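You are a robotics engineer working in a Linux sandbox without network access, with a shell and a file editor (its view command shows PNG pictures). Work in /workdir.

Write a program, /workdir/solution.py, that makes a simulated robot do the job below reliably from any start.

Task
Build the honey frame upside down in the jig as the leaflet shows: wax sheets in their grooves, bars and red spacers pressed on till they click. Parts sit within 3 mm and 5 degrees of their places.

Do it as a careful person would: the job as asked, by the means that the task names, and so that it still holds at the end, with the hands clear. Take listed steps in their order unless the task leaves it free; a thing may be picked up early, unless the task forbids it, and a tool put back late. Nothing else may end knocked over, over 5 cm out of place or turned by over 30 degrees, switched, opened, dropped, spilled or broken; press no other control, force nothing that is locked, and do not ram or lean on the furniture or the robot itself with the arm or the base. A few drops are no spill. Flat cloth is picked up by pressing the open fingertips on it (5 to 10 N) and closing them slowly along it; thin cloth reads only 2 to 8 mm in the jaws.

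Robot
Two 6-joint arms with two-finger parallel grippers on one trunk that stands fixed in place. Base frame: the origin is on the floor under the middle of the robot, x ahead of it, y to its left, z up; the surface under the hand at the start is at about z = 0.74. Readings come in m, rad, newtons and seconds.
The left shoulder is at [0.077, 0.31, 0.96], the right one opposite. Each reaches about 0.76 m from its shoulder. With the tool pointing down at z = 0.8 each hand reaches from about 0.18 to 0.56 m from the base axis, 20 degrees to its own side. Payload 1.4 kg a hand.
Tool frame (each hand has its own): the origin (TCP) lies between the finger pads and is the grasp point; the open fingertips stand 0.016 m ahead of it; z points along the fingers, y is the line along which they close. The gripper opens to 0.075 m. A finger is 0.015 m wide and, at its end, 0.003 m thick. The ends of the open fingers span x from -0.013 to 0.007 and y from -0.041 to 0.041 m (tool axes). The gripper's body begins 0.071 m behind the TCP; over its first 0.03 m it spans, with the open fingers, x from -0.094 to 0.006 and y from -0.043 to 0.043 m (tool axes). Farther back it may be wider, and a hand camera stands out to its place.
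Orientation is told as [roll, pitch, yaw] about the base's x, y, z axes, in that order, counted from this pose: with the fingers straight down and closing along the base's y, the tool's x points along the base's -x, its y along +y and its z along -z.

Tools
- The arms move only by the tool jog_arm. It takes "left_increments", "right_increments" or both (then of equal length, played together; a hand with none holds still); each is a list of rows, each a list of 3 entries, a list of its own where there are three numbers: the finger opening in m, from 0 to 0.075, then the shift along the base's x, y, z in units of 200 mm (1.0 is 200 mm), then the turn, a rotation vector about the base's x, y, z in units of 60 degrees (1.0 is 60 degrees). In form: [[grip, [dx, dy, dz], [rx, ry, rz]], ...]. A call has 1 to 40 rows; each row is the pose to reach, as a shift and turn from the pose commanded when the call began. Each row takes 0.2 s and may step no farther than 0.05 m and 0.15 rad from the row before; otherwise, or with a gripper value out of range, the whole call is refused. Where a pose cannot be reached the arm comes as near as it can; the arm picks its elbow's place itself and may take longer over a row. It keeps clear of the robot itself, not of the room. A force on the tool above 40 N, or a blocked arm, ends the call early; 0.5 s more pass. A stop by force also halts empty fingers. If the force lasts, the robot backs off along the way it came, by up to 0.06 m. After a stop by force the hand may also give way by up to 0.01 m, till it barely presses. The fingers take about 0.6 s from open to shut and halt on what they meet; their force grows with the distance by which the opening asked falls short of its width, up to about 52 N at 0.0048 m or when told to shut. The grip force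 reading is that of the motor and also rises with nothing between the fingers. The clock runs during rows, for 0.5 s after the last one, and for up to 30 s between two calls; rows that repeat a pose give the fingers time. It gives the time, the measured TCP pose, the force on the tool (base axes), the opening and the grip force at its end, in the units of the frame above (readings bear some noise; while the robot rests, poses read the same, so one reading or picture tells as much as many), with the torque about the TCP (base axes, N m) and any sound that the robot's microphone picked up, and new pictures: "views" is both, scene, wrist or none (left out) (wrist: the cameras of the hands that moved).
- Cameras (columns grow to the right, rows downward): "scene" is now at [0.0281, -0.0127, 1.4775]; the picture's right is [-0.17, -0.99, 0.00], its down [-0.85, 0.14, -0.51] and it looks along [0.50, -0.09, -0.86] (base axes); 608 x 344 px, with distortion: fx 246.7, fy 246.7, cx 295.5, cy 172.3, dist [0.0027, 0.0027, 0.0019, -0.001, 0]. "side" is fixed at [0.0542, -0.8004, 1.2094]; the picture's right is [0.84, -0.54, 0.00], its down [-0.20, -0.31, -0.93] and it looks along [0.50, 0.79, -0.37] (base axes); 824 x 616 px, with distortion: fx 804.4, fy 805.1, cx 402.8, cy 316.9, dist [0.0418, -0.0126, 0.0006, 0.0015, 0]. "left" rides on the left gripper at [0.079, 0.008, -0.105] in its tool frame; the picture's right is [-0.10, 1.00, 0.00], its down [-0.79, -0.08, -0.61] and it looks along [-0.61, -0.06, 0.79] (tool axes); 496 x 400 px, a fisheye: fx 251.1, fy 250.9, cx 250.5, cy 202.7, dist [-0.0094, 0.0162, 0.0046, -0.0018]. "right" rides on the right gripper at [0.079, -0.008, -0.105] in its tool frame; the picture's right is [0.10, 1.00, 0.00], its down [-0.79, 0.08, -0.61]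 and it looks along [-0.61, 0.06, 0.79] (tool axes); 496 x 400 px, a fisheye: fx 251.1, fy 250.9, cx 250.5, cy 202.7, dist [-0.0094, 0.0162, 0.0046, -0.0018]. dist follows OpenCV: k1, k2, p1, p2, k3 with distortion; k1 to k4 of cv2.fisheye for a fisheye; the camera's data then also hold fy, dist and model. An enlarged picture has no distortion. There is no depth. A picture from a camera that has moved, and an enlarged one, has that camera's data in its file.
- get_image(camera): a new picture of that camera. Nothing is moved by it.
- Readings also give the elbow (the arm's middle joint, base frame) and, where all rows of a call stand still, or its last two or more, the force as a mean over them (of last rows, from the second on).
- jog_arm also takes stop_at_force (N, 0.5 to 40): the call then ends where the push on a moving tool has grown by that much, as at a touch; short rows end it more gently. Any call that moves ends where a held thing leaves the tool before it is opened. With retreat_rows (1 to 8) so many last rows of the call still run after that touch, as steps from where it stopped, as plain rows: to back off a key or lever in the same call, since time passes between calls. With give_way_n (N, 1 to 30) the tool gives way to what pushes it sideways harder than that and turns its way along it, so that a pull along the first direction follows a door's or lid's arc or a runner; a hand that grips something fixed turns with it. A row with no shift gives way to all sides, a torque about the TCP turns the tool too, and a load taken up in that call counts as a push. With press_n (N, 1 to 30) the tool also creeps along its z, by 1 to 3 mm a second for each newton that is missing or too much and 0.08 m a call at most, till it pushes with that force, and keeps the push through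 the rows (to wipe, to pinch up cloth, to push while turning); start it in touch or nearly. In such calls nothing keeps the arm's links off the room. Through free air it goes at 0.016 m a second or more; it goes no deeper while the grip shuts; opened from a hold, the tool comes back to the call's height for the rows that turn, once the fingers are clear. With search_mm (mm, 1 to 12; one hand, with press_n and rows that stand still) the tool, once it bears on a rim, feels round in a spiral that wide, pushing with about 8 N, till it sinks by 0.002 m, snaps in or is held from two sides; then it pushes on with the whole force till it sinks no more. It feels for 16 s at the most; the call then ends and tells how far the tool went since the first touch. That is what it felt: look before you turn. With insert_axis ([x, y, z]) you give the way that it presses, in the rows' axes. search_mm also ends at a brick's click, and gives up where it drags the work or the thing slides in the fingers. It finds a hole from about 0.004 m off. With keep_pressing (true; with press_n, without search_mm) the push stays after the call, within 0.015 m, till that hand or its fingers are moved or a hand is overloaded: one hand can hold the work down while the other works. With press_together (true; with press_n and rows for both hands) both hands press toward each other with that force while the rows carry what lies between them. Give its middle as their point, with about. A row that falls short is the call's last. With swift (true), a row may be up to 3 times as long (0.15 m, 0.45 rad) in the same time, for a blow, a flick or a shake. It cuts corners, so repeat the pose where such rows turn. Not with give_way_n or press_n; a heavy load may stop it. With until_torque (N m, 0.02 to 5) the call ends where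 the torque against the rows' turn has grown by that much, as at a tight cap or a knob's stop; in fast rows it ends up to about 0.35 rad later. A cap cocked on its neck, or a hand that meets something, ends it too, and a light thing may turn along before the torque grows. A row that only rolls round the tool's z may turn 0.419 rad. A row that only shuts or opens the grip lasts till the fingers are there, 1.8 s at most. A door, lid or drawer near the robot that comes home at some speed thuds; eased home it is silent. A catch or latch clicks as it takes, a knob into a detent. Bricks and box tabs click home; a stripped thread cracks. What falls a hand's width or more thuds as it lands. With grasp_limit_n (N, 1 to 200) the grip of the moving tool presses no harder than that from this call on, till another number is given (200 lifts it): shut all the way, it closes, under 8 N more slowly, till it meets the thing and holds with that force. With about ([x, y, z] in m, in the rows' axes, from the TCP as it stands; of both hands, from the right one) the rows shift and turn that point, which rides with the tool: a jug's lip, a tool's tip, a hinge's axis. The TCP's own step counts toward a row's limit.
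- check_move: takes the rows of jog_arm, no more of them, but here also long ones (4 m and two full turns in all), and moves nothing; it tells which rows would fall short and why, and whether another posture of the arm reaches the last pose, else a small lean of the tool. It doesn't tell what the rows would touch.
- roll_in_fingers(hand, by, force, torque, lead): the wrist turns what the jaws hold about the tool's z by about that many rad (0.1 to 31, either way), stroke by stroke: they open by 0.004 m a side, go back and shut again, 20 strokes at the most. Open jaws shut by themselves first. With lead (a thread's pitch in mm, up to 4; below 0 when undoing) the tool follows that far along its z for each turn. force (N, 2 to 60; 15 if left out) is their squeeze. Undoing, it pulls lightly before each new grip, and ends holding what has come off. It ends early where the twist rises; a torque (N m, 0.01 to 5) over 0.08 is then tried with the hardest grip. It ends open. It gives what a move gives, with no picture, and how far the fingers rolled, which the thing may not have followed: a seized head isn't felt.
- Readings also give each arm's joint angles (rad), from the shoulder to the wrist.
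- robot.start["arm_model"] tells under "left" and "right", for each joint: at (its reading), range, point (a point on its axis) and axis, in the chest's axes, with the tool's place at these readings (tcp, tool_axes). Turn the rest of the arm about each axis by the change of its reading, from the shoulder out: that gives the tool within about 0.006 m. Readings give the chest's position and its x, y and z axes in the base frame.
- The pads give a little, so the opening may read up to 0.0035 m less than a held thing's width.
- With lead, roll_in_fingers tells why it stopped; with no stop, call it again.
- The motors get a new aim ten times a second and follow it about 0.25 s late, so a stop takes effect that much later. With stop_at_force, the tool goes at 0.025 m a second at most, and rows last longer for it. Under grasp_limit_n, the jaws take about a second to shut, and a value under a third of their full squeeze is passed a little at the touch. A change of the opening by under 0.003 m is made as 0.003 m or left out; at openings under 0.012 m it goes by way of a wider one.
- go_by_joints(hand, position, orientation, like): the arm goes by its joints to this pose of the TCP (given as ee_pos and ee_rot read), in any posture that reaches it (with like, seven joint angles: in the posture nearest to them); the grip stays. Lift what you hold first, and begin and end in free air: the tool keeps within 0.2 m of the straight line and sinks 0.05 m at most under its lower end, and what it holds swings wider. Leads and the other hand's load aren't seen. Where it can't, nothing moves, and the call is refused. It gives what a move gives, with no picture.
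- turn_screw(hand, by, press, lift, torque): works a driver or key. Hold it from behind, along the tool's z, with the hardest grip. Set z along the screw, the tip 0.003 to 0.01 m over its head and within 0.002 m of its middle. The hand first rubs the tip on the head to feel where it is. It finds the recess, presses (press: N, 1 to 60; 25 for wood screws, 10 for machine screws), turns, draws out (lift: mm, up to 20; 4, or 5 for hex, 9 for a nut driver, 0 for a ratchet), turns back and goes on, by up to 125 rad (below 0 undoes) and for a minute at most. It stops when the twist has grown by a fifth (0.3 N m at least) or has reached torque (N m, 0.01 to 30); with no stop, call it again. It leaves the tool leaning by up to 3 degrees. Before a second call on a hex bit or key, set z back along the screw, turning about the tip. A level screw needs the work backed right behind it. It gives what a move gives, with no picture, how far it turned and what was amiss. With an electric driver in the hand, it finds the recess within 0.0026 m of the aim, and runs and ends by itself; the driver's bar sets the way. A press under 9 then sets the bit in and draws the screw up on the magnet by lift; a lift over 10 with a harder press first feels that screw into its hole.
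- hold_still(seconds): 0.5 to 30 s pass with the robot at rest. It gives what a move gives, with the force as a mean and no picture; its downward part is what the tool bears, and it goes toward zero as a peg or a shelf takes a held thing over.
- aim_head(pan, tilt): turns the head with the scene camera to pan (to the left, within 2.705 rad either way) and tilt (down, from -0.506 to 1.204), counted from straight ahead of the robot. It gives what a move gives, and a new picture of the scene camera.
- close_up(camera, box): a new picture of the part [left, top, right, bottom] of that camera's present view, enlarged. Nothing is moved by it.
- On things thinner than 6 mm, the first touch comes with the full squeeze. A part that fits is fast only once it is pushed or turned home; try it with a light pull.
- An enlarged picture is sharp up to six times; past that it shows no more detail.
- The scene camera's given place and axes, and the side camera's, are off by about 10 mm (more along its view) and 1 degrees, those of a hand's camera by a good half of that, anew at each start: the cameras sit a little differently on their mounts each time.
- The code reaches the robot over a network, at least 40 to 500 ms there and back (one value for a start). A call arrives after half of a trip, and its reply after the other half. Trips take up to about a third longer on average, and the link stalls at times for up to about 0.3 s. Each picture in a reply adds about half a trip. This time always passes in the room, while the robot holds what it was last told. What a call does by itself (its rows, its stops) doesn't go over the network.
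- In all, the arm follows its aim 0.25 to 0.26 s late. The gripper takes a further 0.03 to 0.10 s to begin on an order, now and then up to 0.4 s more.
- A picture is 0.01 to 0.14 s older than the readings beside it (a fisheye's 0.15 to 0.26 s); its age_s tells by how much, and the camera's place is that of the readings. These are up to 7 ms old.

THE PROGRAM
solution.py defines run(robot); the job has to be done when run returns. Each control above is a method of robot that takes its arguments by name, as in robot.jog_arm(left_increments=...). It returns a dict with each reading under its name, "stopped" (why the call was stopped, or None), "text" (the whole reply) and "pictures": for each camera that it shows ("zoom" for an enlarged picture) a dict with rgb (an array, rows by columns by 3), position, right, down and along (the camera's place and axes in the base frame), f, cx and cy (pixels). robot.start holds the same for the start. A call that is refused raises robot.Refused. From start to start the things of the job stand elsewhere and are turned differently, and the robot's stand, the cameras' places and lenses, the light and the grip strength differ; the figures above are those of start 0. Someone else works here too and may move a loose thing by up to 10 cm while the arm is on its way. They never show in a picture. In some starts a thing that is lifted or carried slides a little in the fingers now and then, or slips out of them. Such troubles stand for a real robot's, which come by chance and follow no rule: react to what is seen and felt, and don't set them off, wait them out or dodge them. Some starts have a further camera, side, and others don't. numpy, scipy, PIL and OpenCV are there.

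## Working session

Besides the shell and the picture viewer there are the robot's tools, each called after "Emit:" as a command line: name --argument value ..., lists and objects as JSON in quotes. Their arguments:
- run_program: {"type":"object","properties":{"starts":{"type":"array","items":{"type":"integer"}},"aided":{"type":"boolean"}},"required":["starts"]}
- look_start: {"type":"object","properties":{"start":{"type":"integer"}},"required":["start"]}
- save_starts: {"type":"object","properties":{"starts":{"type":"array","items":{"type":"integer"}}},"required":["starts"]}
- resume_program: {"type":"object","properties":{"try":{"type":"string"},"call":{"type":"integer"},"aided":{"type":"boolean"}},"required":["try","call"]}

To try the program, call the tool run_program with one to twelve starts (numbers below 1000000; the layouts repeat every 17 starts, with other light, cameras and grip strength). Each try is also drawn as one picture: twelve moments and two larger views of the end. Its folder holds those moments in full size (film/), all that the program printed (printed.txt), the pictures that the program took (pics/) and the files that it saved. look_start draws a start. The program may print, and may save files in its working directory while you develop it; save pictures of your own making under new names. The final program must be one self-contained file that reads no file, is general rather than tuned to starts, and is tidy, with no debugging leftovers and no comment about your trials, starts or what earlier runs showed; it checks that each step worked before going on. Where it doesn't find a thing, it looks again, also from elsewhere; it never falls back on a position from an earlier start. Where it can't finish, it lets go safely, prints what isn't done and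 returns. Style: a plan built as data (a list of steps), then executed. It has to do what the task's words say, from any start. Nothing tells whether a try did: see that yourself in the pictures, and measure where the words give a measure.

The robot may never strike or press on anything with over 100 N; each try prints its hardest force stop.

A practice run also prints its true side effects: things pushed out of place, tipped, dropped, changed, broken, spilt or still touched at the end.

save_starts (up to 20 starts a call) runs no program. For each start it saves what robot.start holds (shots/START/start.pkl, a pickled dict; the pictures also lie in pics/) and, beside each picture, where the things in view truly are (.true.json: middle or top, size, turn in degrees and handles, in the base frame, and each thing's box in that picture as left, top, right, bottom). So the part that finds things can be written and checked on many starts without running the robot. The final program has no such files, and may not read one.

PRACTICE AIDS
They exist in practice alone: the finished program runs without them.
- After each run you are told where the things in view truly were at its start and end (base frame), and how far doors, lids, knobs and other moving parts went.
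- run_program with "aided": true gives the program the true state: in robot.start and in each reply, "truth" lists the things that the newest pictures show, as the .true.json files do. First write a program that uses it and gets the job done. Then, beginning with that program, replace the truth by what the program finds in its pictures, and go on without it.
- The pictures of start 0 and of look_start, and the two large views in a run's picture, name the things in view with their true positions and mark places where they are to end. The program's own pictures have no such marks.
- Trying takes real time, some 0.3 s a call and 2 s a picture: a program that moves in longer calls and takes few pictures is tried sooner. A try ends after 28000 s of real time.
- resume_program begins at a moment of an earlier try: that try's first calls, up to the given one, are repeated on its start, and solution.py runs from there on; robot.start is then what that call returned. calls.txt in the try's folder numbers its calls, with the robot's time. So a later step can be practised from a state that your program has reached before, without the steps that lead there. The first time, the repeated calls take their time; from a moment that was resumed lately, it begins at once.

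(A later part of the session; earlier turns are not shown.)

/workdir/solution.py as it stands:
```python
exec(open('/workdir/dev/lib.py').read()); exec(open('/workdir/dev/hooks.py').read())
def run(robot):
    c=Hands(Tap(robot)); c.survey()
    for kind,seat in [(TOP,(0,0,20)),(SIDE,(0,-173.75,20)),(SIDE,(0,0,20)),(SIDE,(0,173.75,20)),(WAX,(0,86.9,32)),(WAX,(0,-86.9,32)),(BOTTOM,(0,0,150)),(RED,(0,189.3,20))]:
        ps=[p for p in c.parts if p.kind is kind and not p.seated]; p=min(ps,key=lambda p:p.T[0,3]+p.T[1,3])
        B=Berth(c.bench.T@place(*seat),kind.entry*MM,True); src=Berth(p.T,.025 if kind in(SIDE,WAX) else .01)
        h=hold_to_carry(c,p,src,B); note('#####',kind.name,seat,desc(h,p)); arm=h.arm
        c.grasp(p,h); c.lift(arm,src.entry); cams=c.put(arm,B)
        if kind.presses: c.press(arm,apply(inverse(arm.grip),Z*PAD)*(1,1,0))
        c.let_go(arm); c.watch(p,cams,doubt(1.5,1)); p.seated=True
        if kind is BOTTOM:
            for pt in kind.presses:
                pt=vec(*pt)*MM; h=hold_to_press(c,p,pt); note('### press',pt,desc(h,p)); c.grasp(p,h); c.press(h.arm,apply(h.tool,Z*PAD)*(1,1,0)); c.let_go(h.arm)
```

View /tmp/o.png

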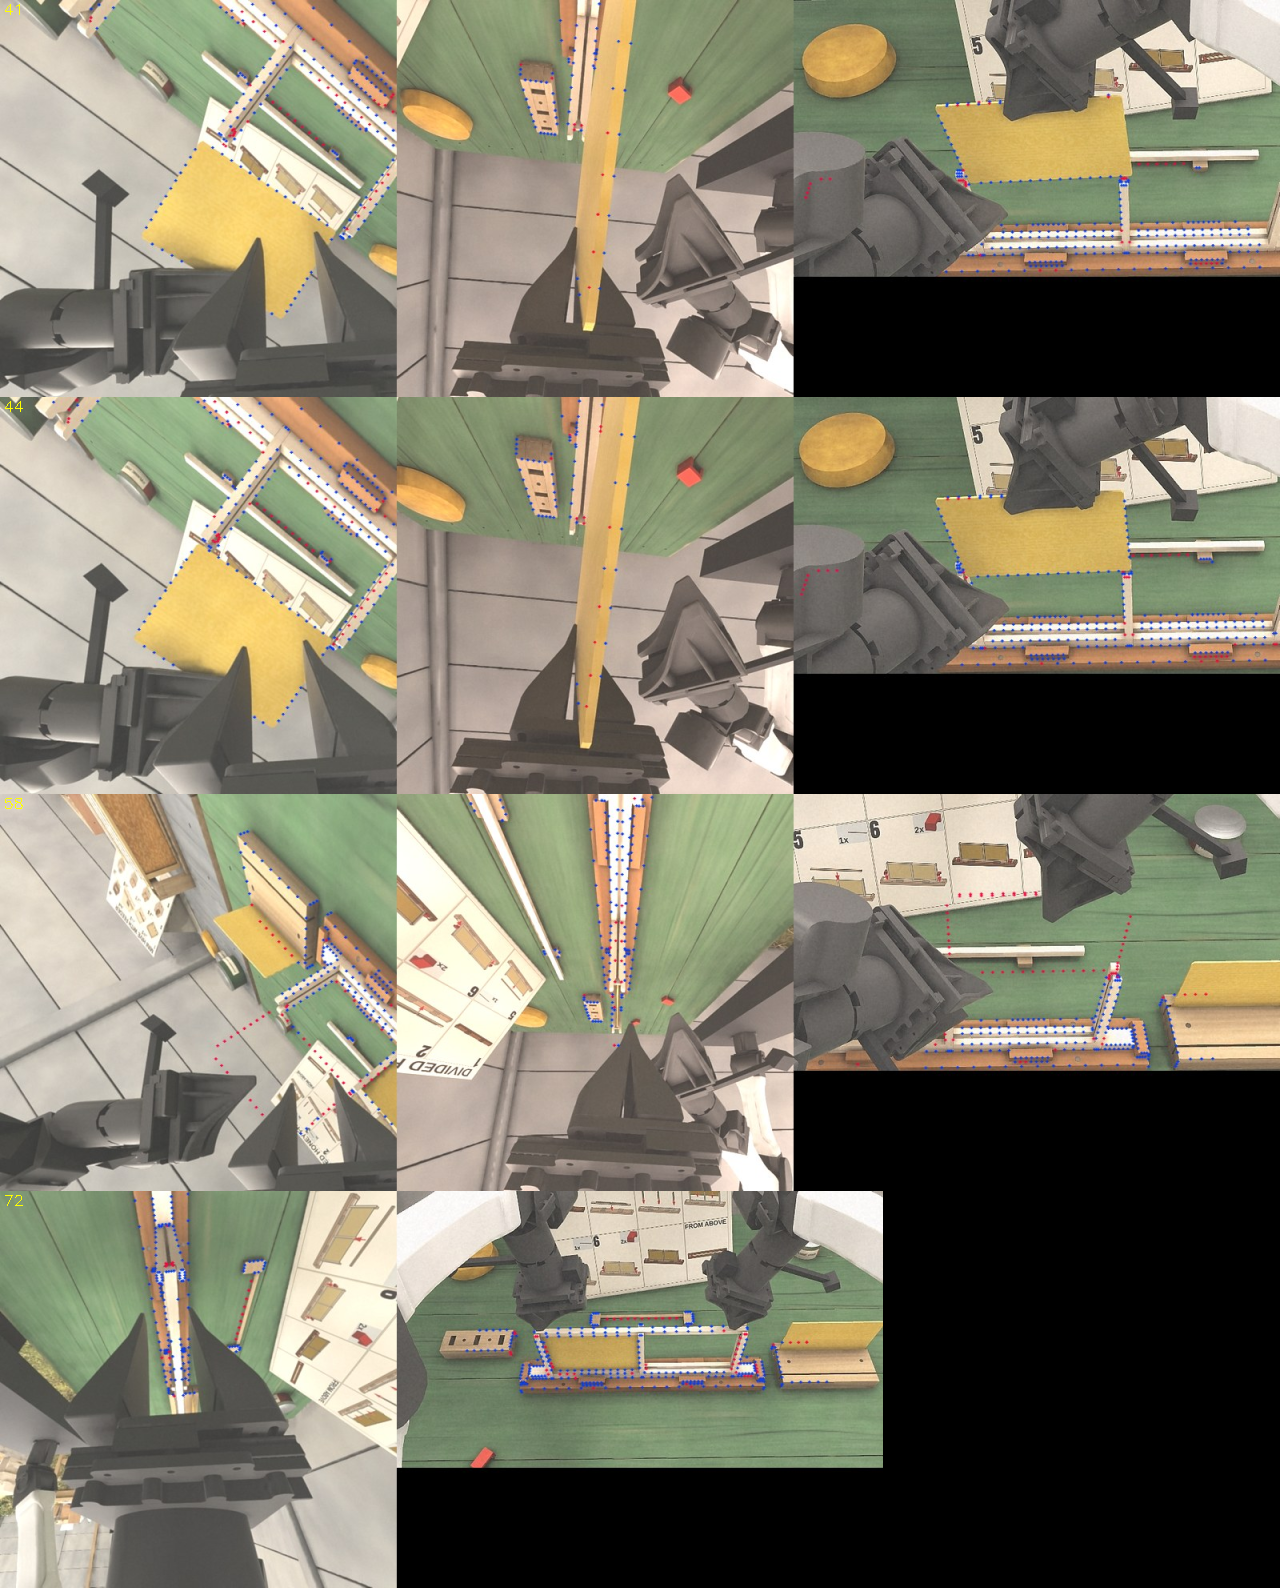

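```bash
cd /workdir; wc -l src/*.py dev/*.py solution.py; cat src/a_head.py src/b_shapes.py
```

```text
    69 src/a_head.py
   155 src/b_shapes.py
   282 src/c_vision.py
    52 src/d_kin.py
    67 src/e_room.py
   228 src/f_arm.py
    59 src/g_find.py
   244 src/h_cell.py
   112 src/i_hold.py
   125 src/j_work.py
    11 dev/an_steps.py
    45 dev/ex.py
    52 dev/fing.py
    95 dev/hooks.py
    36 dev/kin.py
    28 dev/lib.py
    75 dev/meas.py
    47 dev/plan0.py
    23 dev/shape0.py
    38 dev/study.py
    18 dev/study2.py
    40 dev/try1.py
    13 solution.py
  1914 total
"""Builds a divided honey frame upside down in its jig."""
import contextlib
import itertools
from dataclasses import dataclass, field

import cv2
import numpy as np
from scipy.sparse.csgraph import dijkstra
from scipy.spatial import ConvexHull
from scipy.spatial.distance import cdist
from scipy.spatial.transform import Rotation

MM = 1e-3
DEG = np.pi / 180
X, Y, Z = np.eye(3)
TABLE_Z = 0.74


# ---------------------------------------------------------------- poses

def vec(*values):
    return np.array(values, float)


def unit(v):
    return v / np.maximum(np.linalg.norm(v, axis=-1, keepdims=True), 1e-12)


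def turn(rotvec):
    return cv2.Rodrigues(np.asarray(rotvec, float))[0]


def turn_of(R):
    return Rotation.from_matrix(R).as_rotvec()


def pose(p=(0, 0, 0), R=None):
    T = np.eye(4)
    T[:3, 3] = p
    if R is not None:
        T[:3, :3] = R
    return T


def inverse(T):
    return pose(-T[:3, :3].T @ T[:3, 3], T[:3, :3].T)


def apply(T, points):
    return np.asarray(points, float) @ T[:3, :3].T + T[:3, 3]


def shifted(T, shift):
    return pose(shift) @ T


def screw(twist, pivot):
    """The motion that turns by twist[3:] about pivot and shifts by twist[:3]."""
    R = turn(twist[3:])
    return pose(pivot - R @ pivot + twist[:3], R)


def gap(A, B):
    """The shift and turn that lead from pose A to pose B."""
    return np.r_[B[:3, 3] - A[:3, 3], turn_of(B[:3, :3] @ A[:3, :3].T)]


def between(A, B, part):
    return screw(gap(A, B) * part, A[:3, 3]) @ A


# ---------------------------------------------------------------- shapes (mm)

# How a level face of each material looks beside the table: brightness, red over green, green over blue (see tint).
LOOKS = {"table": (0, 0, 0), "jig": (0.19, 0.82, 0.09), "wood": (0.66, 0.37, -0.15), "rack": (0.2, 0.55, -0.03),
         "wax": (0.6, 0.59, 0.39), "red": (0.1, 1.5, -0.15), "finger": (-0.25, 0.33, -0.2),
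         "unknown": (np.nan,) * 3, "mask": (np.nan,) * 3}
BOTH = (-1, 1)


class Piece:
    """A convex solid."""

    def __init__(self, points, material, edges=None):
        self.points, self.material = np.array(points, float) * MM, material
        self.middle = self.points.mean(0)
        self.radius = np.linalg.norm(self.points - self.middle, axis=1).max()
        hull = ConvexHull(self.points)
        self.planes = hull.equations[np.unique(hull.equations.round(6) + 0.0, axis=0, return_index=True)[1]]
        self.edges = edges or sorted({tuple(sorted(np.delete(corners, k)))
                                      for i, corners in enumerate(hull.simplices) for k, j in enumerate(hull.neighbors[i])
                                      if hull.equations[i, :3] @ hull.equations[j, :3] < 0.98})


class Body:
    """Pieces that move as one."""

    def __init__(self, name, pieces, T=None, compact=True):
        self.name, self.pieces = name, pieces
        self.T = np.eye(4) if T is None else T
        self.ends = np.array([p.points[list(e)] for p in pieces for e in p.edges])
        corners = np.vstack([p.points for p in pieces])
        self.bounds = corners.min(0), corners.max(0)
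        self.boxes = [self.bounds] if compact else [(p.points.min(0), p.points.max(0)) for p in pieces]


def box(xs, ys, zs, material):
    return Piece(list(itertools.product(xs, ys, zs)), material)


def along_y(profile, ys, material):
    return Piece([(x, y, z) for x, z in profile for y in ys], material)


def along_x(profile, xs, material):
    return Piece([(x, y, z) for y, z in profile for x in xs], material)


def finger(side):
    """One finger in the tool's frame with the jaws shut."""
    sections = [[(front, side * inner, z), (back, side * inner, z), (front, side * outer, z), (back, side * outer, z)]
                for z, back, front, inner, outer in FINGER_SECTIONS]
    lengthwise, tip = [(0, 4), (1, 5), (2, 6), (3, 7)], [(0, 1), (0, 2), (1, 3), (2, 3)]
    return [Piece(a + b, "finger", lengthwise + tip * (a is sections[0])) for a, b in zip(sections, sections[1:])]


FINGER_SECTIONS = np.array([(16, -4.1, 7, 0, 2.8), (0, -18.5, 7, 0.1, 5.6), (-11, -28.9, 7, 0.9, 7.6),
                            (-47, -62, 7, 3.2, 22.9), (-62, -80, 7, 4, 25)])
FINGERS = {side: finger(side) for side in BOTH}
PALM = [box((-94, 8), (-55, 55), (-90, -56), "mask"), box((-84, -8), (-36, 36), (-205, -90), "mask")]
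LENS = [box((-14, 80), (-12, 12), (-128, -113), "mask"), box((68, 106), (-22, 22), (-135, -97), "mask")]

BENCH = ([box((-32, 32), (-232, 232), (0, 20), "jig")]
         + [along_y([(s * 11.4, 20), (s * 26.1, 20), (s * 26.1, 29.4), (s * 14.5, 29.4), (s * 11.4, 25)],
                    (t * 70, t * 120), "jig") for s in BOTH for t in BOTH]
         + [along_x([(t * 216.5, 20), (t * 232, 20), (t * 232, 29.4), (t * 219.6, 29.4), (t * 216.5, 25)],
                    (-22, 22), "jig") for t in BOTH]
         + [box((50, 100), (265, 405), (0, 29.8), "rack"), box((-30, 60), (-445, -265), (0, 28), "rack")]
         + [box((124, 156), (t * 90.5, t * 110), (0, 10), "rack") for t in BOTH]
         + [box((136, 144), (-90.5, 90.5), (0, 4), "rack")])
TOP_BAR = ([box((-6.2, 6.2), (-178.6, 178.6), (0, 12), "wood")]
           + [box((-11, 11), (t * 178.6, t * 216), (0, 9.9), "wood") for t in BOTH]
           + [along_y([(s * 1.7, 0), (s * 11, 0), (s * 11, 16), (s * 3.3, 16), (s * 1.7, 13.8)],
                      (t * 4.8, t * 168.9), "wood") for s in BOTH for t in BOTH])
SIDE_BAR = ([box((-1.7, 1.7), (-1.5, 1.5), (12, 130), "wood")]
            + [along_y([(s * 8, 0), (s * 11, 0), (s * 11, 140), (s * 7, 140), (s * 5.1, 137.3), (s * 6.4, 3)],
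                       (-4.5, 4.5), "wood") for s in BOTH]
            + [along_y([(s * 1.7, 12), (s * 8, 12), (s * 8, 130), (s * 5.1, 130), (s * 1.7, 122)],
                       (-4.5, 4.5), "wood") for s in BOTH])
SHEET = [along_x([(s * y, z) for s in BOTH for y, z in ((82.5, 0), (84.5, 2), (84.5, 114), (82.5, 116))],
                 (-1.1, 1.1), "wax")]
BOTTOM_BAR = [box((-4.85, 4.85), (-178, 178), (0, 9.8), "wood")]
SPACER = ([box((-18.5, 18.5), (-10, 10), (10, 14.8), "red")]
          + [along_y([(s * 13, 0), (s * 18.5, 0), (s * 18.5, 10), (s * 11.3, 10), (s * 11.3, 2.7)], (-10, 10), "red")
             for s in BOTH])


def place(x, y, z):
    return pose(vec(x, y, z) * MM)


@dataclass(eq=False)
class Kind:
    """What parts of one kind have in common. Lengths are in mm, in the part's own frame."""
    name: str
    pieces: list
    holds: list        # where the pads may lie, the axis along which they close, and the width there
    entry: float       # how far above its seat it begins to go in
    play: float        # how well it has to be lined up for that
    presses: list = field(default_factory=list)    # where it is pushed home

    def loose(self, mm):
        """The doubt about a part of this kind that lies about, give or take some mm."""
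        if self is RED:
            return doubt((mm, mm, 0), (0, 0, min(3 * mm, 20)))
        if self is BOTTOM:
            return doubt((mm, 2 * mm, 3), (1, 0.5, 0.3 * mm))
        return doubt((mm, 2 * mm, 0.3), (0.1, 0.3, 0.3 * mm))


def both_ways(*values):
    return [sign * value for value in values for sign in BOTH]


TOP = Kind("top bar", TOP_BAR, [((0, y, 8), X, 22) for y in both_ways(25, 40, 50, 140, 150)], 10, 1.8)
SIDE = Kind("side bar", SIDE_BAR, [((0, 0, z), axis, width) for z in (80, 100, 115, 126)
                                   for axis, width in ((X, 22), (Y, 9))], 16, 1.2, [(0, 0, 0)])
WAX = Kind("wax sheet", SHEET, [((0, y, z), X, 2.2) for y in range(-60, 61, 15) for z in (88, 100)], 128, 1.8)
BOTTOM = Kind("bottom bar", BOTTOM_BAR, [((0, y, z), X, 9.7) for y in both_ways(20, 40, 60, 85, 110, 135, 154)
                                         for z in (4, 7.5)], 10, 1.3, [(0, y, 0) for y in (0, -173, 173)])
RED = Kind("spacer", SPACER, [((0, 0, 9), X, 37), ((0, 0, 12.5), X, 37), ((0, 0, 9), Y, 20)], 10, 1.2, [(0, 0, 10)])
TWINS = [np.eye(4), pose(R=turn(Z * np.pi))]    # every part looks the same after half a turn


class Part(Body):
    def __init__(self, kind, T):
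        super().__init__(kind.name, kind.pieces, T)
        self.kind = kind
        self.centre = sum(self.bounds) / 2
        self.radius = np.linalg.norm(self.bounds[1] - self.centre)
        self.seated = False
        low, high = self.bounds
        steps = [np.linspace(a, b, int((b - a) / 0.012) + 2) for a, b in zip(low, high)]
        self.rim = np.array([p for k in range(3) for p in itertools.product(
            *[steps[i] if i == k else (low[i], high[i]) for i in range(3)])])
        self.feet = np.array(list(itertools.product((low[0], high[0]), (low[1], high[1]), (low[2],))))

    def balls(self, T):
        return np.c_[apply(T, self.rim), np.zeros(len(self.rim))]

    def middle(self):
        return apply(self.T, self.centre)

    def nearest_twin(self, T):
        """Of the poses that look like T, the one turned most like the part is now."""
        return max((T @ twin for twin in TWINS), key=lambda U: np.trace(U[:3, :3].T @ self.T[:3, :3]))

    def off(self, T):
        """How far its middle is from where it would be at pose T, and by what angle it is turned from there."""
        T = self.nearest_twin(T)
        return np.linalg.norm(self.middle() - apply(T, self.centre)), np.linalg.norm(gap(self.T, T)[3:])


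RACKED = ([(SIDE, place(75, y, 6)) for y in (285, 335, 385)] + [(WAX, place(x, -355, 6)) for x in (-15, 45)])
```

```bash
cd /workdir; cat src/c_vision.py src/d_kin.py
```

```text
# ---------------------------------------------------------------- seeing

class View:
    """One picture with the pose of its camera."""

    def __init__(self, picture, T=None):
        self.rgb = np.asarray(picture["rgb"])[..., :3]
        self.smooth = cv2.GaussianBlur(self.rgb.astype(np.float32), (0, 0), 0.8)
        self.size = vec(self.rgb.shape[1], self.rgb.shape[0])
        self.f = vec(picture["f"], picture.get("fy", picture["f"]))
        self.centre = vec(picture["cx"], picture["cy"]) - 0.5
        self.fisheye = picture.get("model") == "fisheye"
        self.dist = np.r_[np.asarray(picture.get("dist", ()), float), np.zeros(5)][:5]
        axes = np.array([picture[k] for k in ("right", "down", "along")], float).T
        self.told = pose(picture["position"], Rotation.from_matrix(axes).as_matrix())
        self.T = self.told.copy() if T is None else T.copy()

    def project(self, points):
        """Pixels of points in space, and whether each lies in the picture."""
        p = (np.atleast_2d(points) - self.T[:3, 3]) @ self.T[:3, :3]
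        k = self.dist
        if self.fisheye:
            r = np.maximum(np.hypot(p[:, 0], p[:, 1]), 1e-9)
            angle = np.arctan2(r, p[:, 2])
            a = np.minimum(angle, 1.3) ** 2
            q = p[:, :2] * (angle * (1 + a * (k[0] + a * (k[1] + a * (k[2] + a * k[3])))) / r)[:, None]
            ok = angle < 1.0
        else:
            q = p[:, :2] / np.maximum(p[:, 2:], 1e-3)
            ok = (p[:, 2] > 1e-3) & (np.abs(q).max(1) < 2.5)
            x, y = np.clip(q, -3, 3).T
            a = x * x + y * y
            q = q * (1 + a * (k[0] + a * (k[1] + a * k[4])))[:, None] + np.c_[
                2 * k[2] * x * y + k[3] * (a + 2 * x * x), k[2] * (a + 2 * y * y) + 2 * k[3] * x * y]
        uv = q * self.f + self.centre
        return uv, ok & (uv > 3).all(1) & (uv < self.size - 4).all(1)

    def rays(self, uv):
        """Directions in space of pixels."""
        q = ((np.atleast_2d(uv) - self.centre) / self.f).reshape(-1, 1, 2)
        if self.fisheye:
            q = cv2.fisheye.undistortPoints(q, np.eye(3), self.dist[:4])
        elif self.dist.any():
            q = cv2.undistortPoints(q, np.eye(3), self.dist)
        return unit(np.c_[q.reshape(-1, 2), np.ones(len(q))]) @ self.T[:3, :3].T

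    def on_level(self, uv, z):
        """Where the rays of pixels meet the level plane at height z."""
        d = self.rays(uv)
        return self.T[:3, 3] + d * ((z - self.T[2, 3]) / np.minimum(d[:, 2], -1e-3))[:, None]

    def colours(self, uv):
        flat = uv.reshape(len(uv), -1, 2).astype(np.float32)
        found = cv2.remap(self.smooth, flat, None, cv2.INTER_LINEAR, borderMode=cv2.BORDER_REPLICATE)
        return found.reshape(*uv.shape[:-1], 3)


def tint(rgb):
    """Log brightness and two log colour ratios; their steps do not depend on the light."""
    r, g, b = np.moveaxis(np.log(np.asarray(rgb, np.float32) + 4), -1, 0)
    return np.stack([(r + g + b) / 3, 1.8 * (r - g), 1.2 * (g - b)], -1)


MATERIALS, TINTS = list(LOOKS), np.array(list(LOOKS.values()))
UNKNOWN, MASK = MATERIALS.index("unknown"), MATERIALS.index("mask")


def cast(origin, rays, bodies):
    """Distance, material and surface normal at the first hit of each ray."""
    far = np.where(rays[:, 2] < -1e-3, (TABLE_Z - origin[2]) / np.minimum(rays[:, 2], -1e-3), 9.0)
    ground = origin + rays * far[:, None]
    bare = (far < 9) & (ground[:, 0] > 0.2) & (ground[:, 0] < 0.70) & (np.abs(ground[:, 1]) < 0.65)
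    material = np.where(bare, MATERIALS.index("table"), UNKNOWN)
    normal = np.tile(Z, (len(rays), 1))
    for body in bodies:
        R = body.T[:3, :3]
        o, local = (origin - body.T[:3, 3]) @ R, rays @ R
        for piece in body.pieces:
            towards = piece.middle - o
            near = np.flatnonzero(towards @ towards - np.maximum(local @ towards, 0) ** 2 < piece.radius ** 2)
            if not len(near):
                continue
            slope = local[near] @ piece.planes[:, :3].T
            t = -(piece.planes[:, :3] @ o + piece.planes[:, 3]) / np.where(slope == 0, 1e-12, slope)
            entries = np.where(slope < 0, t, -9)
            enter, leave = entries.max(1), np.where(slope >= 0, t, 9).min(1)
            hit = (enter < leave) & (enter > 0) & (enter < far[near])
            k = near[hit]
            far[k], material[k] = enter[hit], MATERIALS.index(piece.material)
            normal[k] = piece.planes[entries[hit].argmax(1), :3] @ R.T
    return far, material, normal


class Edges:
    """Points on the visible edges of a body in a view, with the picture's steps across each."""

    def __init__(self, view, body, bodies, spacing=5.0):
        self.view, self.body = view, body
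        eye = view.T[:3, 3]
        a, b = apply(body.T, body.ends[:, 0]), apply(body.T, body.ends[:, 1])
        span = np.linalg.norm(np.cross(b - a, unit(a + b - 2 * eye)), axis=1)
        pixels = span * view.f[0] / np.maximum(np.linalg.norm((a + b) / 2 - eye, axis=1), 0.1)
        counts = np.where(pixels < 5, 0, np.clip(np.sqrt(pixels * 30) / spacing, 1, 40)).astype(int)
        self.edge = np.repeat(np.arange(len(a)), counts)
        part = (np.arange(len(self.edge)) - np.repeat(np.cumsum(counts) - counts, counts) + 1) / (counts[self.edge] + 1)
        self.local = body.ends[self.edge, 0] + part[:, None] * np.diff(body.ends, axis=1)[self.edge, 0]
        points = apply(body.T, self.local)
        self.uv, inside = view.project(points)
        along = unit(view.project(points + unit(b - a)[self.edge] * 1e-4)[0] - self.uv)
        self.across = np.c_[-along[:, 1], along[:, 0]]
        self.keep(inside & (points[:, 2] > TABLE_Z + 1.5 * MM))
        self.expected = np.zeros((len(self.uv), 3))
        if len(self.uv):
            self.foresee(bodies)

    def keep(self, which):
        for name in ("edge", "local", "uv", "across", "expected"):
            if hasattr(self, name):
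                setattr(self, name, getattr(self, name)[which])

    def foresee(self, bodies):
        """Keeps the points where two different surfaces meet and works out the step between them."""
        eye, n = self.view.T[:3, 3], len(self.uv)
        uv = np.concatenate([self.uv + k * self.across for k in (-2.2, -0.2, 0.2, 2.2)])
        far, material, normal = cast(eye, self.view.rays(uv), bodies)
        far, material, normal = far.reshape(4, n), material.reshape(4, n), normal.reshape(4, n, 3)
        distance = np.linalg.norm(apply(self.body.T, self.local) - eye, axis=1)
        seen = np.abs(far[1:3].min(0) - distance) < 1.0 * MM + distance / self.view.f[0]
        shade = TINTS[material]
        shade[..., 0] += 0.45 * (np.maximum(normal[..., 2], -0.3) - 1)
        same = material[1:] == material[:-1]
        flat = same & ((normal[1:] * normal[:-1]).sum(-1) > 0.97)
        alone = np.where(same[1], flat[0] & flat[2], same[0] & same[2])
        self.expected = shade[2] - shade[1]
        self.keep(seen & ~flat[1] & alone & (material != MASK).all(0))

    def measure(self, reach):
        """Finds the steps within reach pixels of each point and rates how well they suit it."""
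        t = np.arange(-reach - 3, reach + 4, dtype=float)
        line = self.uv[:, None] + t[None, :, None] * self.across[:, None]
        along = np.c_[self.across[:, 1], -self.across[:, 0]][:, None]
        colour = sum(self.view.colours(line + k * along) for k in (-1.5, 0, 1.5)) / 3
        steep = np.linalg.norm(colour[:, 2:] - colour[:, :-2], axis=2)
        before, here, after = steep[:, 1:-3], steep[:, 2:-2], steep[:, 3:-1]
        tints = tint(colour)
        step = tints[:, 5:-1] - tints[:, 1:-5]
        strength = np.linalg.norm(step, axis=2)
        size = np.linalg.norm(self.expected, axis=1)[:, None]
        vague = ~(size > 0.12)
        agree = (unit(step) * unit(np.nan_to_num(self.expected))[:, None]).sum(2)
        quality = np.where(vague, 0.35 * np.minimum(strength / 0.2, 1) ** 2,
                           np.clip((agree - 0.3) / 0.5, 0, 1) * np.minimum(strength / np.where(vague, 1, 0.4 * size), 1) ** 2)
        framed = ((line > 2) & (line < self.view.size - 3)).all(2)[:, 3:-3]
        quality *= (here >= before) & (here > after) & (here > 3) & framed
        offset = t[3:-3] + 0.5 * (after - before) / np.maximum(2 * here - before - after, 1e-6)
        best = np.argsort(-quality, axis=1)[:, :3 + reach // 6]
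        self.quality, self.offset = (np.take_along_axis(v, best, 1) for v in (quality, offset))
        self.worth = np.where(vague[:, 0], 0.35, 1.0)
        self.share = 1 / np.sqrt(np.maximum(np.bincount(self.edge)[self.edge] / 3, 1))

    def slide(self):
        """How far each point has moved across its edge since it was measured."""
        return ((self.view.project(apply(self.body.T, self.local))[0] - self.uv) * self.across).sum(1)

    def slopes(self, freedoms):
        """Pixels across the edge for a unit of each freedom."""
        points = apply(self.body.T, self.local)
        uv = self.view.project(points)[0]
        g = np.stack([((self.view.project(points + e * 1e-5)[0] - uv) * self.across).sum(1) for e in np.eye(3)], 1) * 1e5
        return np.hstack([((self.body in f.movers) - (self.view in f.movers))
                          * np.c_[g, np.cross(points - f.pivot, g)] @ f.basis for f in freedoms])

    def matches(self, width):
        return self.quality * np.exp(-0.5 * ((self.slide()[:, None] - self.offset) / width) ** 2)


class Freedom:
    """A way in which views and bodies may be off together; basis holds one twist per unit of doubt."""

    def __init__(self, movers, pivot, basis):
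        self.movers, self.pivot = list(movers), np.array(pivot, float)
        self.basis = np.diag(basis) if np.ndim(basis) == 1 else np.array(basis)
        self.basis = self.basis[:, self.basis.any(0)]
        self.used = np.zeros(self.basis.shape[1])
        self.spread, self.motion = self.basis @ self.basis.T, np.eye(4)

    def move(self, step):
        self.used += step
        motion = screw(self.basis @ step, self.pivot)
        self.motion = motion @ self.motion
        for mover in self.movers:
            mover.T = motion @ mover.T


def doubt(mm, degrees):
    return np.r_[np.broadcast_to(mm, 3) * MM, np.broadcast_to(degrees, 3) * DEG]


def turned(T, sizes):
    """A doubt that is given along the axes of T."""
    return np.kron(np.eye(2), T[:3, :3]) * sizes


def move_all(freedoms, step):
    for f, part in zip(freedoms, np.split(step, np.cumsum([len(f.used) for f in freedoms]))):
        f.move(part)


def search(groups, freedoms, reach):
    """Tries many poses at once and moves to the one at which most edges match."""
    rng = np.random.default_rng(0)
    J = np.vstack([g.slopes(freedoms) for g in groups]).astype(np.float32)
    used = np.concatenate([f.used for f in freedoms])
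    weight = np.concatenate([g.share for g in groups]).astype(np.float32)
    t = np.arange(-reach - 1, reach + 2)
    rows = np.arange(len(J)) * len(t)
    centres, spread = np.zeros((1, len(used))), np.eye(len(used))
    for width in (reach / 6, reach / 9, reach / 14, reach / 22, reach / 35, 1.0):
        width = max(width, 1.0)
        table = np.vstack([(g.quality[..., None] * np.exp(-0.5 * ((t - g.offset[..., None]) / width) ** 2)).max(1)
                           for g in groups]).astype(np.float32)
        table[:, [0, -1]] = 0
        trials = centres[rng.integers(len(centres), size=2500)] + rng.normal(size=(2500, len(used))) @ spread
        trials = np.vstack([centres, trials])
        at = np.clip(np.rint(trials.astype(np.float32) @ J.T).astype(np.int32) + reach + 1, 0, len(t) - 1)
        score = table.ravel()[at + rows] @ weight - 0.004 * weight.sum() * ((trials + used) ** 2).sum(1)
        centres = trials[np.argsort(-score)[:25]]
        stiffness = np.eye(len(used)) * 4 + J.T @ J / (len(J) * (0.45 * width) ** 2)
        spread = np.linalg.cholesky(np.linalg.inv(stiffness)).T
    move_all(freedoms, centres[0])


def settle(groups, freedoms, widths):
    """Least squares on the nearest suitable steps."""
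    for width in widths:
        H = np.eye(sum(len(f.used) for f in freedoms))
        pull = -np.concatenate([f.used for f in freedoms])
        for g in groups:
            J, match = g.slopes(freedoms), g.matches(width)
            match = match / (match.sum(1, keepdims=True) + 0.15)
            weight = g.share * g.worth / (0.6 * width) ** 2
            H += J.T @ (J * (weight * match.sum(1))[:, None])
            pull += J.T @ (weight * (match * (g.offset - g.slide()[:, None])).sum(1))
        move_all(freedoms, np.linalg.solve(H, pull))
    cover, k = np.linalg.inv(H), 0
    for f in freedoms:
        n = len(f.used)
        f.spread = f.basis @ cover[k:k + n, k:k + n] @ f.basis.T
        k += n


def edge_groups(views, targets, bodies, spacing=5.0):
    groups = (Edges(v, b, bodies, spacing) for v in views for b in targets)
    return [g for g in groups if len(g.uv)]


def fit(views, targets, bodies, freedoms, wide=True):
    """Moves the freedoms till the targets' edges lie on the pictures' edges; gives the matches."""
    if wide:
        groups = edge_groups(views, targets, bodies, 7.0)
        if groups:
            swing = np.concatenate([np.linalg.norm(g.slopes(freedoms), axis=1) for g in groups])
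            reach = int(np.clip(2.5 * np.percentile(swing, 85), 8, 110))
            for g in groups:
                g.measure(reach)
            search(groups, freedoms, reach)
            settle(groups, freedoms, (3.0, 2.0, 1.5) if reach > 25 else (1.5,))
    for widths in ((2.2, 1.6, 1.2), (1.2, 0.9, 0.8)):
        groups = edge_groups(views, targets, bodies)
        for g in groups:
            g.measure(7)
        settle(groups, freedoms, widths)
    return groups


def agreement(groups, bodies=None):
    """The share of the foreseen edge points that were found, and their number."""
    groups = [g for g in groups if bodies is None or g.body in bodies]
    found = sum(g.matches(1.2).max(1).sum() for g in groups)
    return found / max(sum(g.worth.sum() for g in groups), 1.0), found


# ---------------------------------------------------------------- the arms' geometry

DOWN = np.diag([-1.0, 1.0, -1.0])
UPPER_ARM, FOREARM, WRIST_LINK, WRIST_TO_TCP = 0.264, vec(0.245, 0, 0.06), 0.074, vec(0.044, 0, 0.166)
LIMITS = np.array([(-2.5, 2.5), (-1.53, 2.05), (-1.53, 1.48), (-3.1, -0.04), (-1.53, 1.53), (-2.05, 2.05)])
STRAIGHT = -np.arctan2(FOREARM[0], FOREARM[2])


def chain(side, q):
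    """The tool's pose at joint angles q, with a point on each joint's axis and that axis."""
    hub = vec(0.06, 0.3 * side, 0.96)
    R1 = turn(Z * q[0])
    R2, R3, R4 = (R1 @ turn(Y * angle) for angle in np.cumsum(q[1:4]))
    R5 = R4 @ turn(X * q[4])
    R = R5 @ turn(Z * q[5]) @ DOWN
    shoulder = hub + R1[:, 0] * 0.02
    elbow = shoulder + R2[:, 2] * UPPER_ARM
    knuckle = elbow + R3 @ FOREARM
    wrist = knuckle - R4[:, 2] * WRIST_LINK
    return (pose(wrist + R @ WRIST_TO_TCP, R), np.array([hub, shoulder, elbow, knuckle, wrist, wrist]),
            np.array([Z, R1[:, 1], R1[:, 1], R1[:, 1], R4[:, 0], R5[:, 2]]))


def jacobian(side, q, point=None):
    T, points, axes = chain(side, q)
    return np.c_[np.cross(axes, (T[:3, 3] if point is None else point) - points), axes].T


def joints_for(side, T):
    """Joint angles for tool poses; out of reach the arm is straight."""
    R = T[..., :3, :3]
    x, y, z = np.moveaxis(T[..., :3, 3] - R @ WRIST_TO_TCP - vec(0.06, 0.3 * side, 0.96), -1, 0)
    swing = np.arctan2(y, x)
    R, c, s = R @ DOWN, np.cos(swing)[..., None], np.sin(swing)[..., None]
    radial, lateral = c * R[..., 0, :] + s * R[..., 1, :], c * R[..., 1, :] - s * R[..., 0, :]
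    pitch = np.arctan2(radial[..., 2], R[..., 2, 2])
    out = np.hypot(x, y) - 0.02 + WRIST_LINK * np.sin(pitch)
    up = z + WRIST_LINK * np.cos(pitch)
    fore = np.linalg.norm(FOREARM)
    cosine = (out ** 2 + up ** 2 - UPPER_ARM ** 2 - fore ** 2) / (2 * UPPER_ARM * fore)
    bend = np.arccos(np.clip(cosine, -1, 1))
    lift = np.arctan2(out, up) - np.arctan2(fore * np.sin(bend), UPPER_ARM + fore * np.cos(bend))
    elbow = STRAIGHT + bend
    return np.stack([swing, lift, elbow, pitch - lift - elbow, np.arcsin(np.clip(-lateral[..., 2], -1, 1)),
                     np.arctan2(lateral[..., 0], lateral[..., 1])], -1)


def slack(q):
    """How far (rad) the tightest joint stays from its end, or the elbow from straight."""
    return np.minimum(np.minimum(q - LIMITS[:, 0], LIMITS[:, 1] - q).min(-1), (q[..., 2] - STRAIGHT - 0.1) / 3)
```

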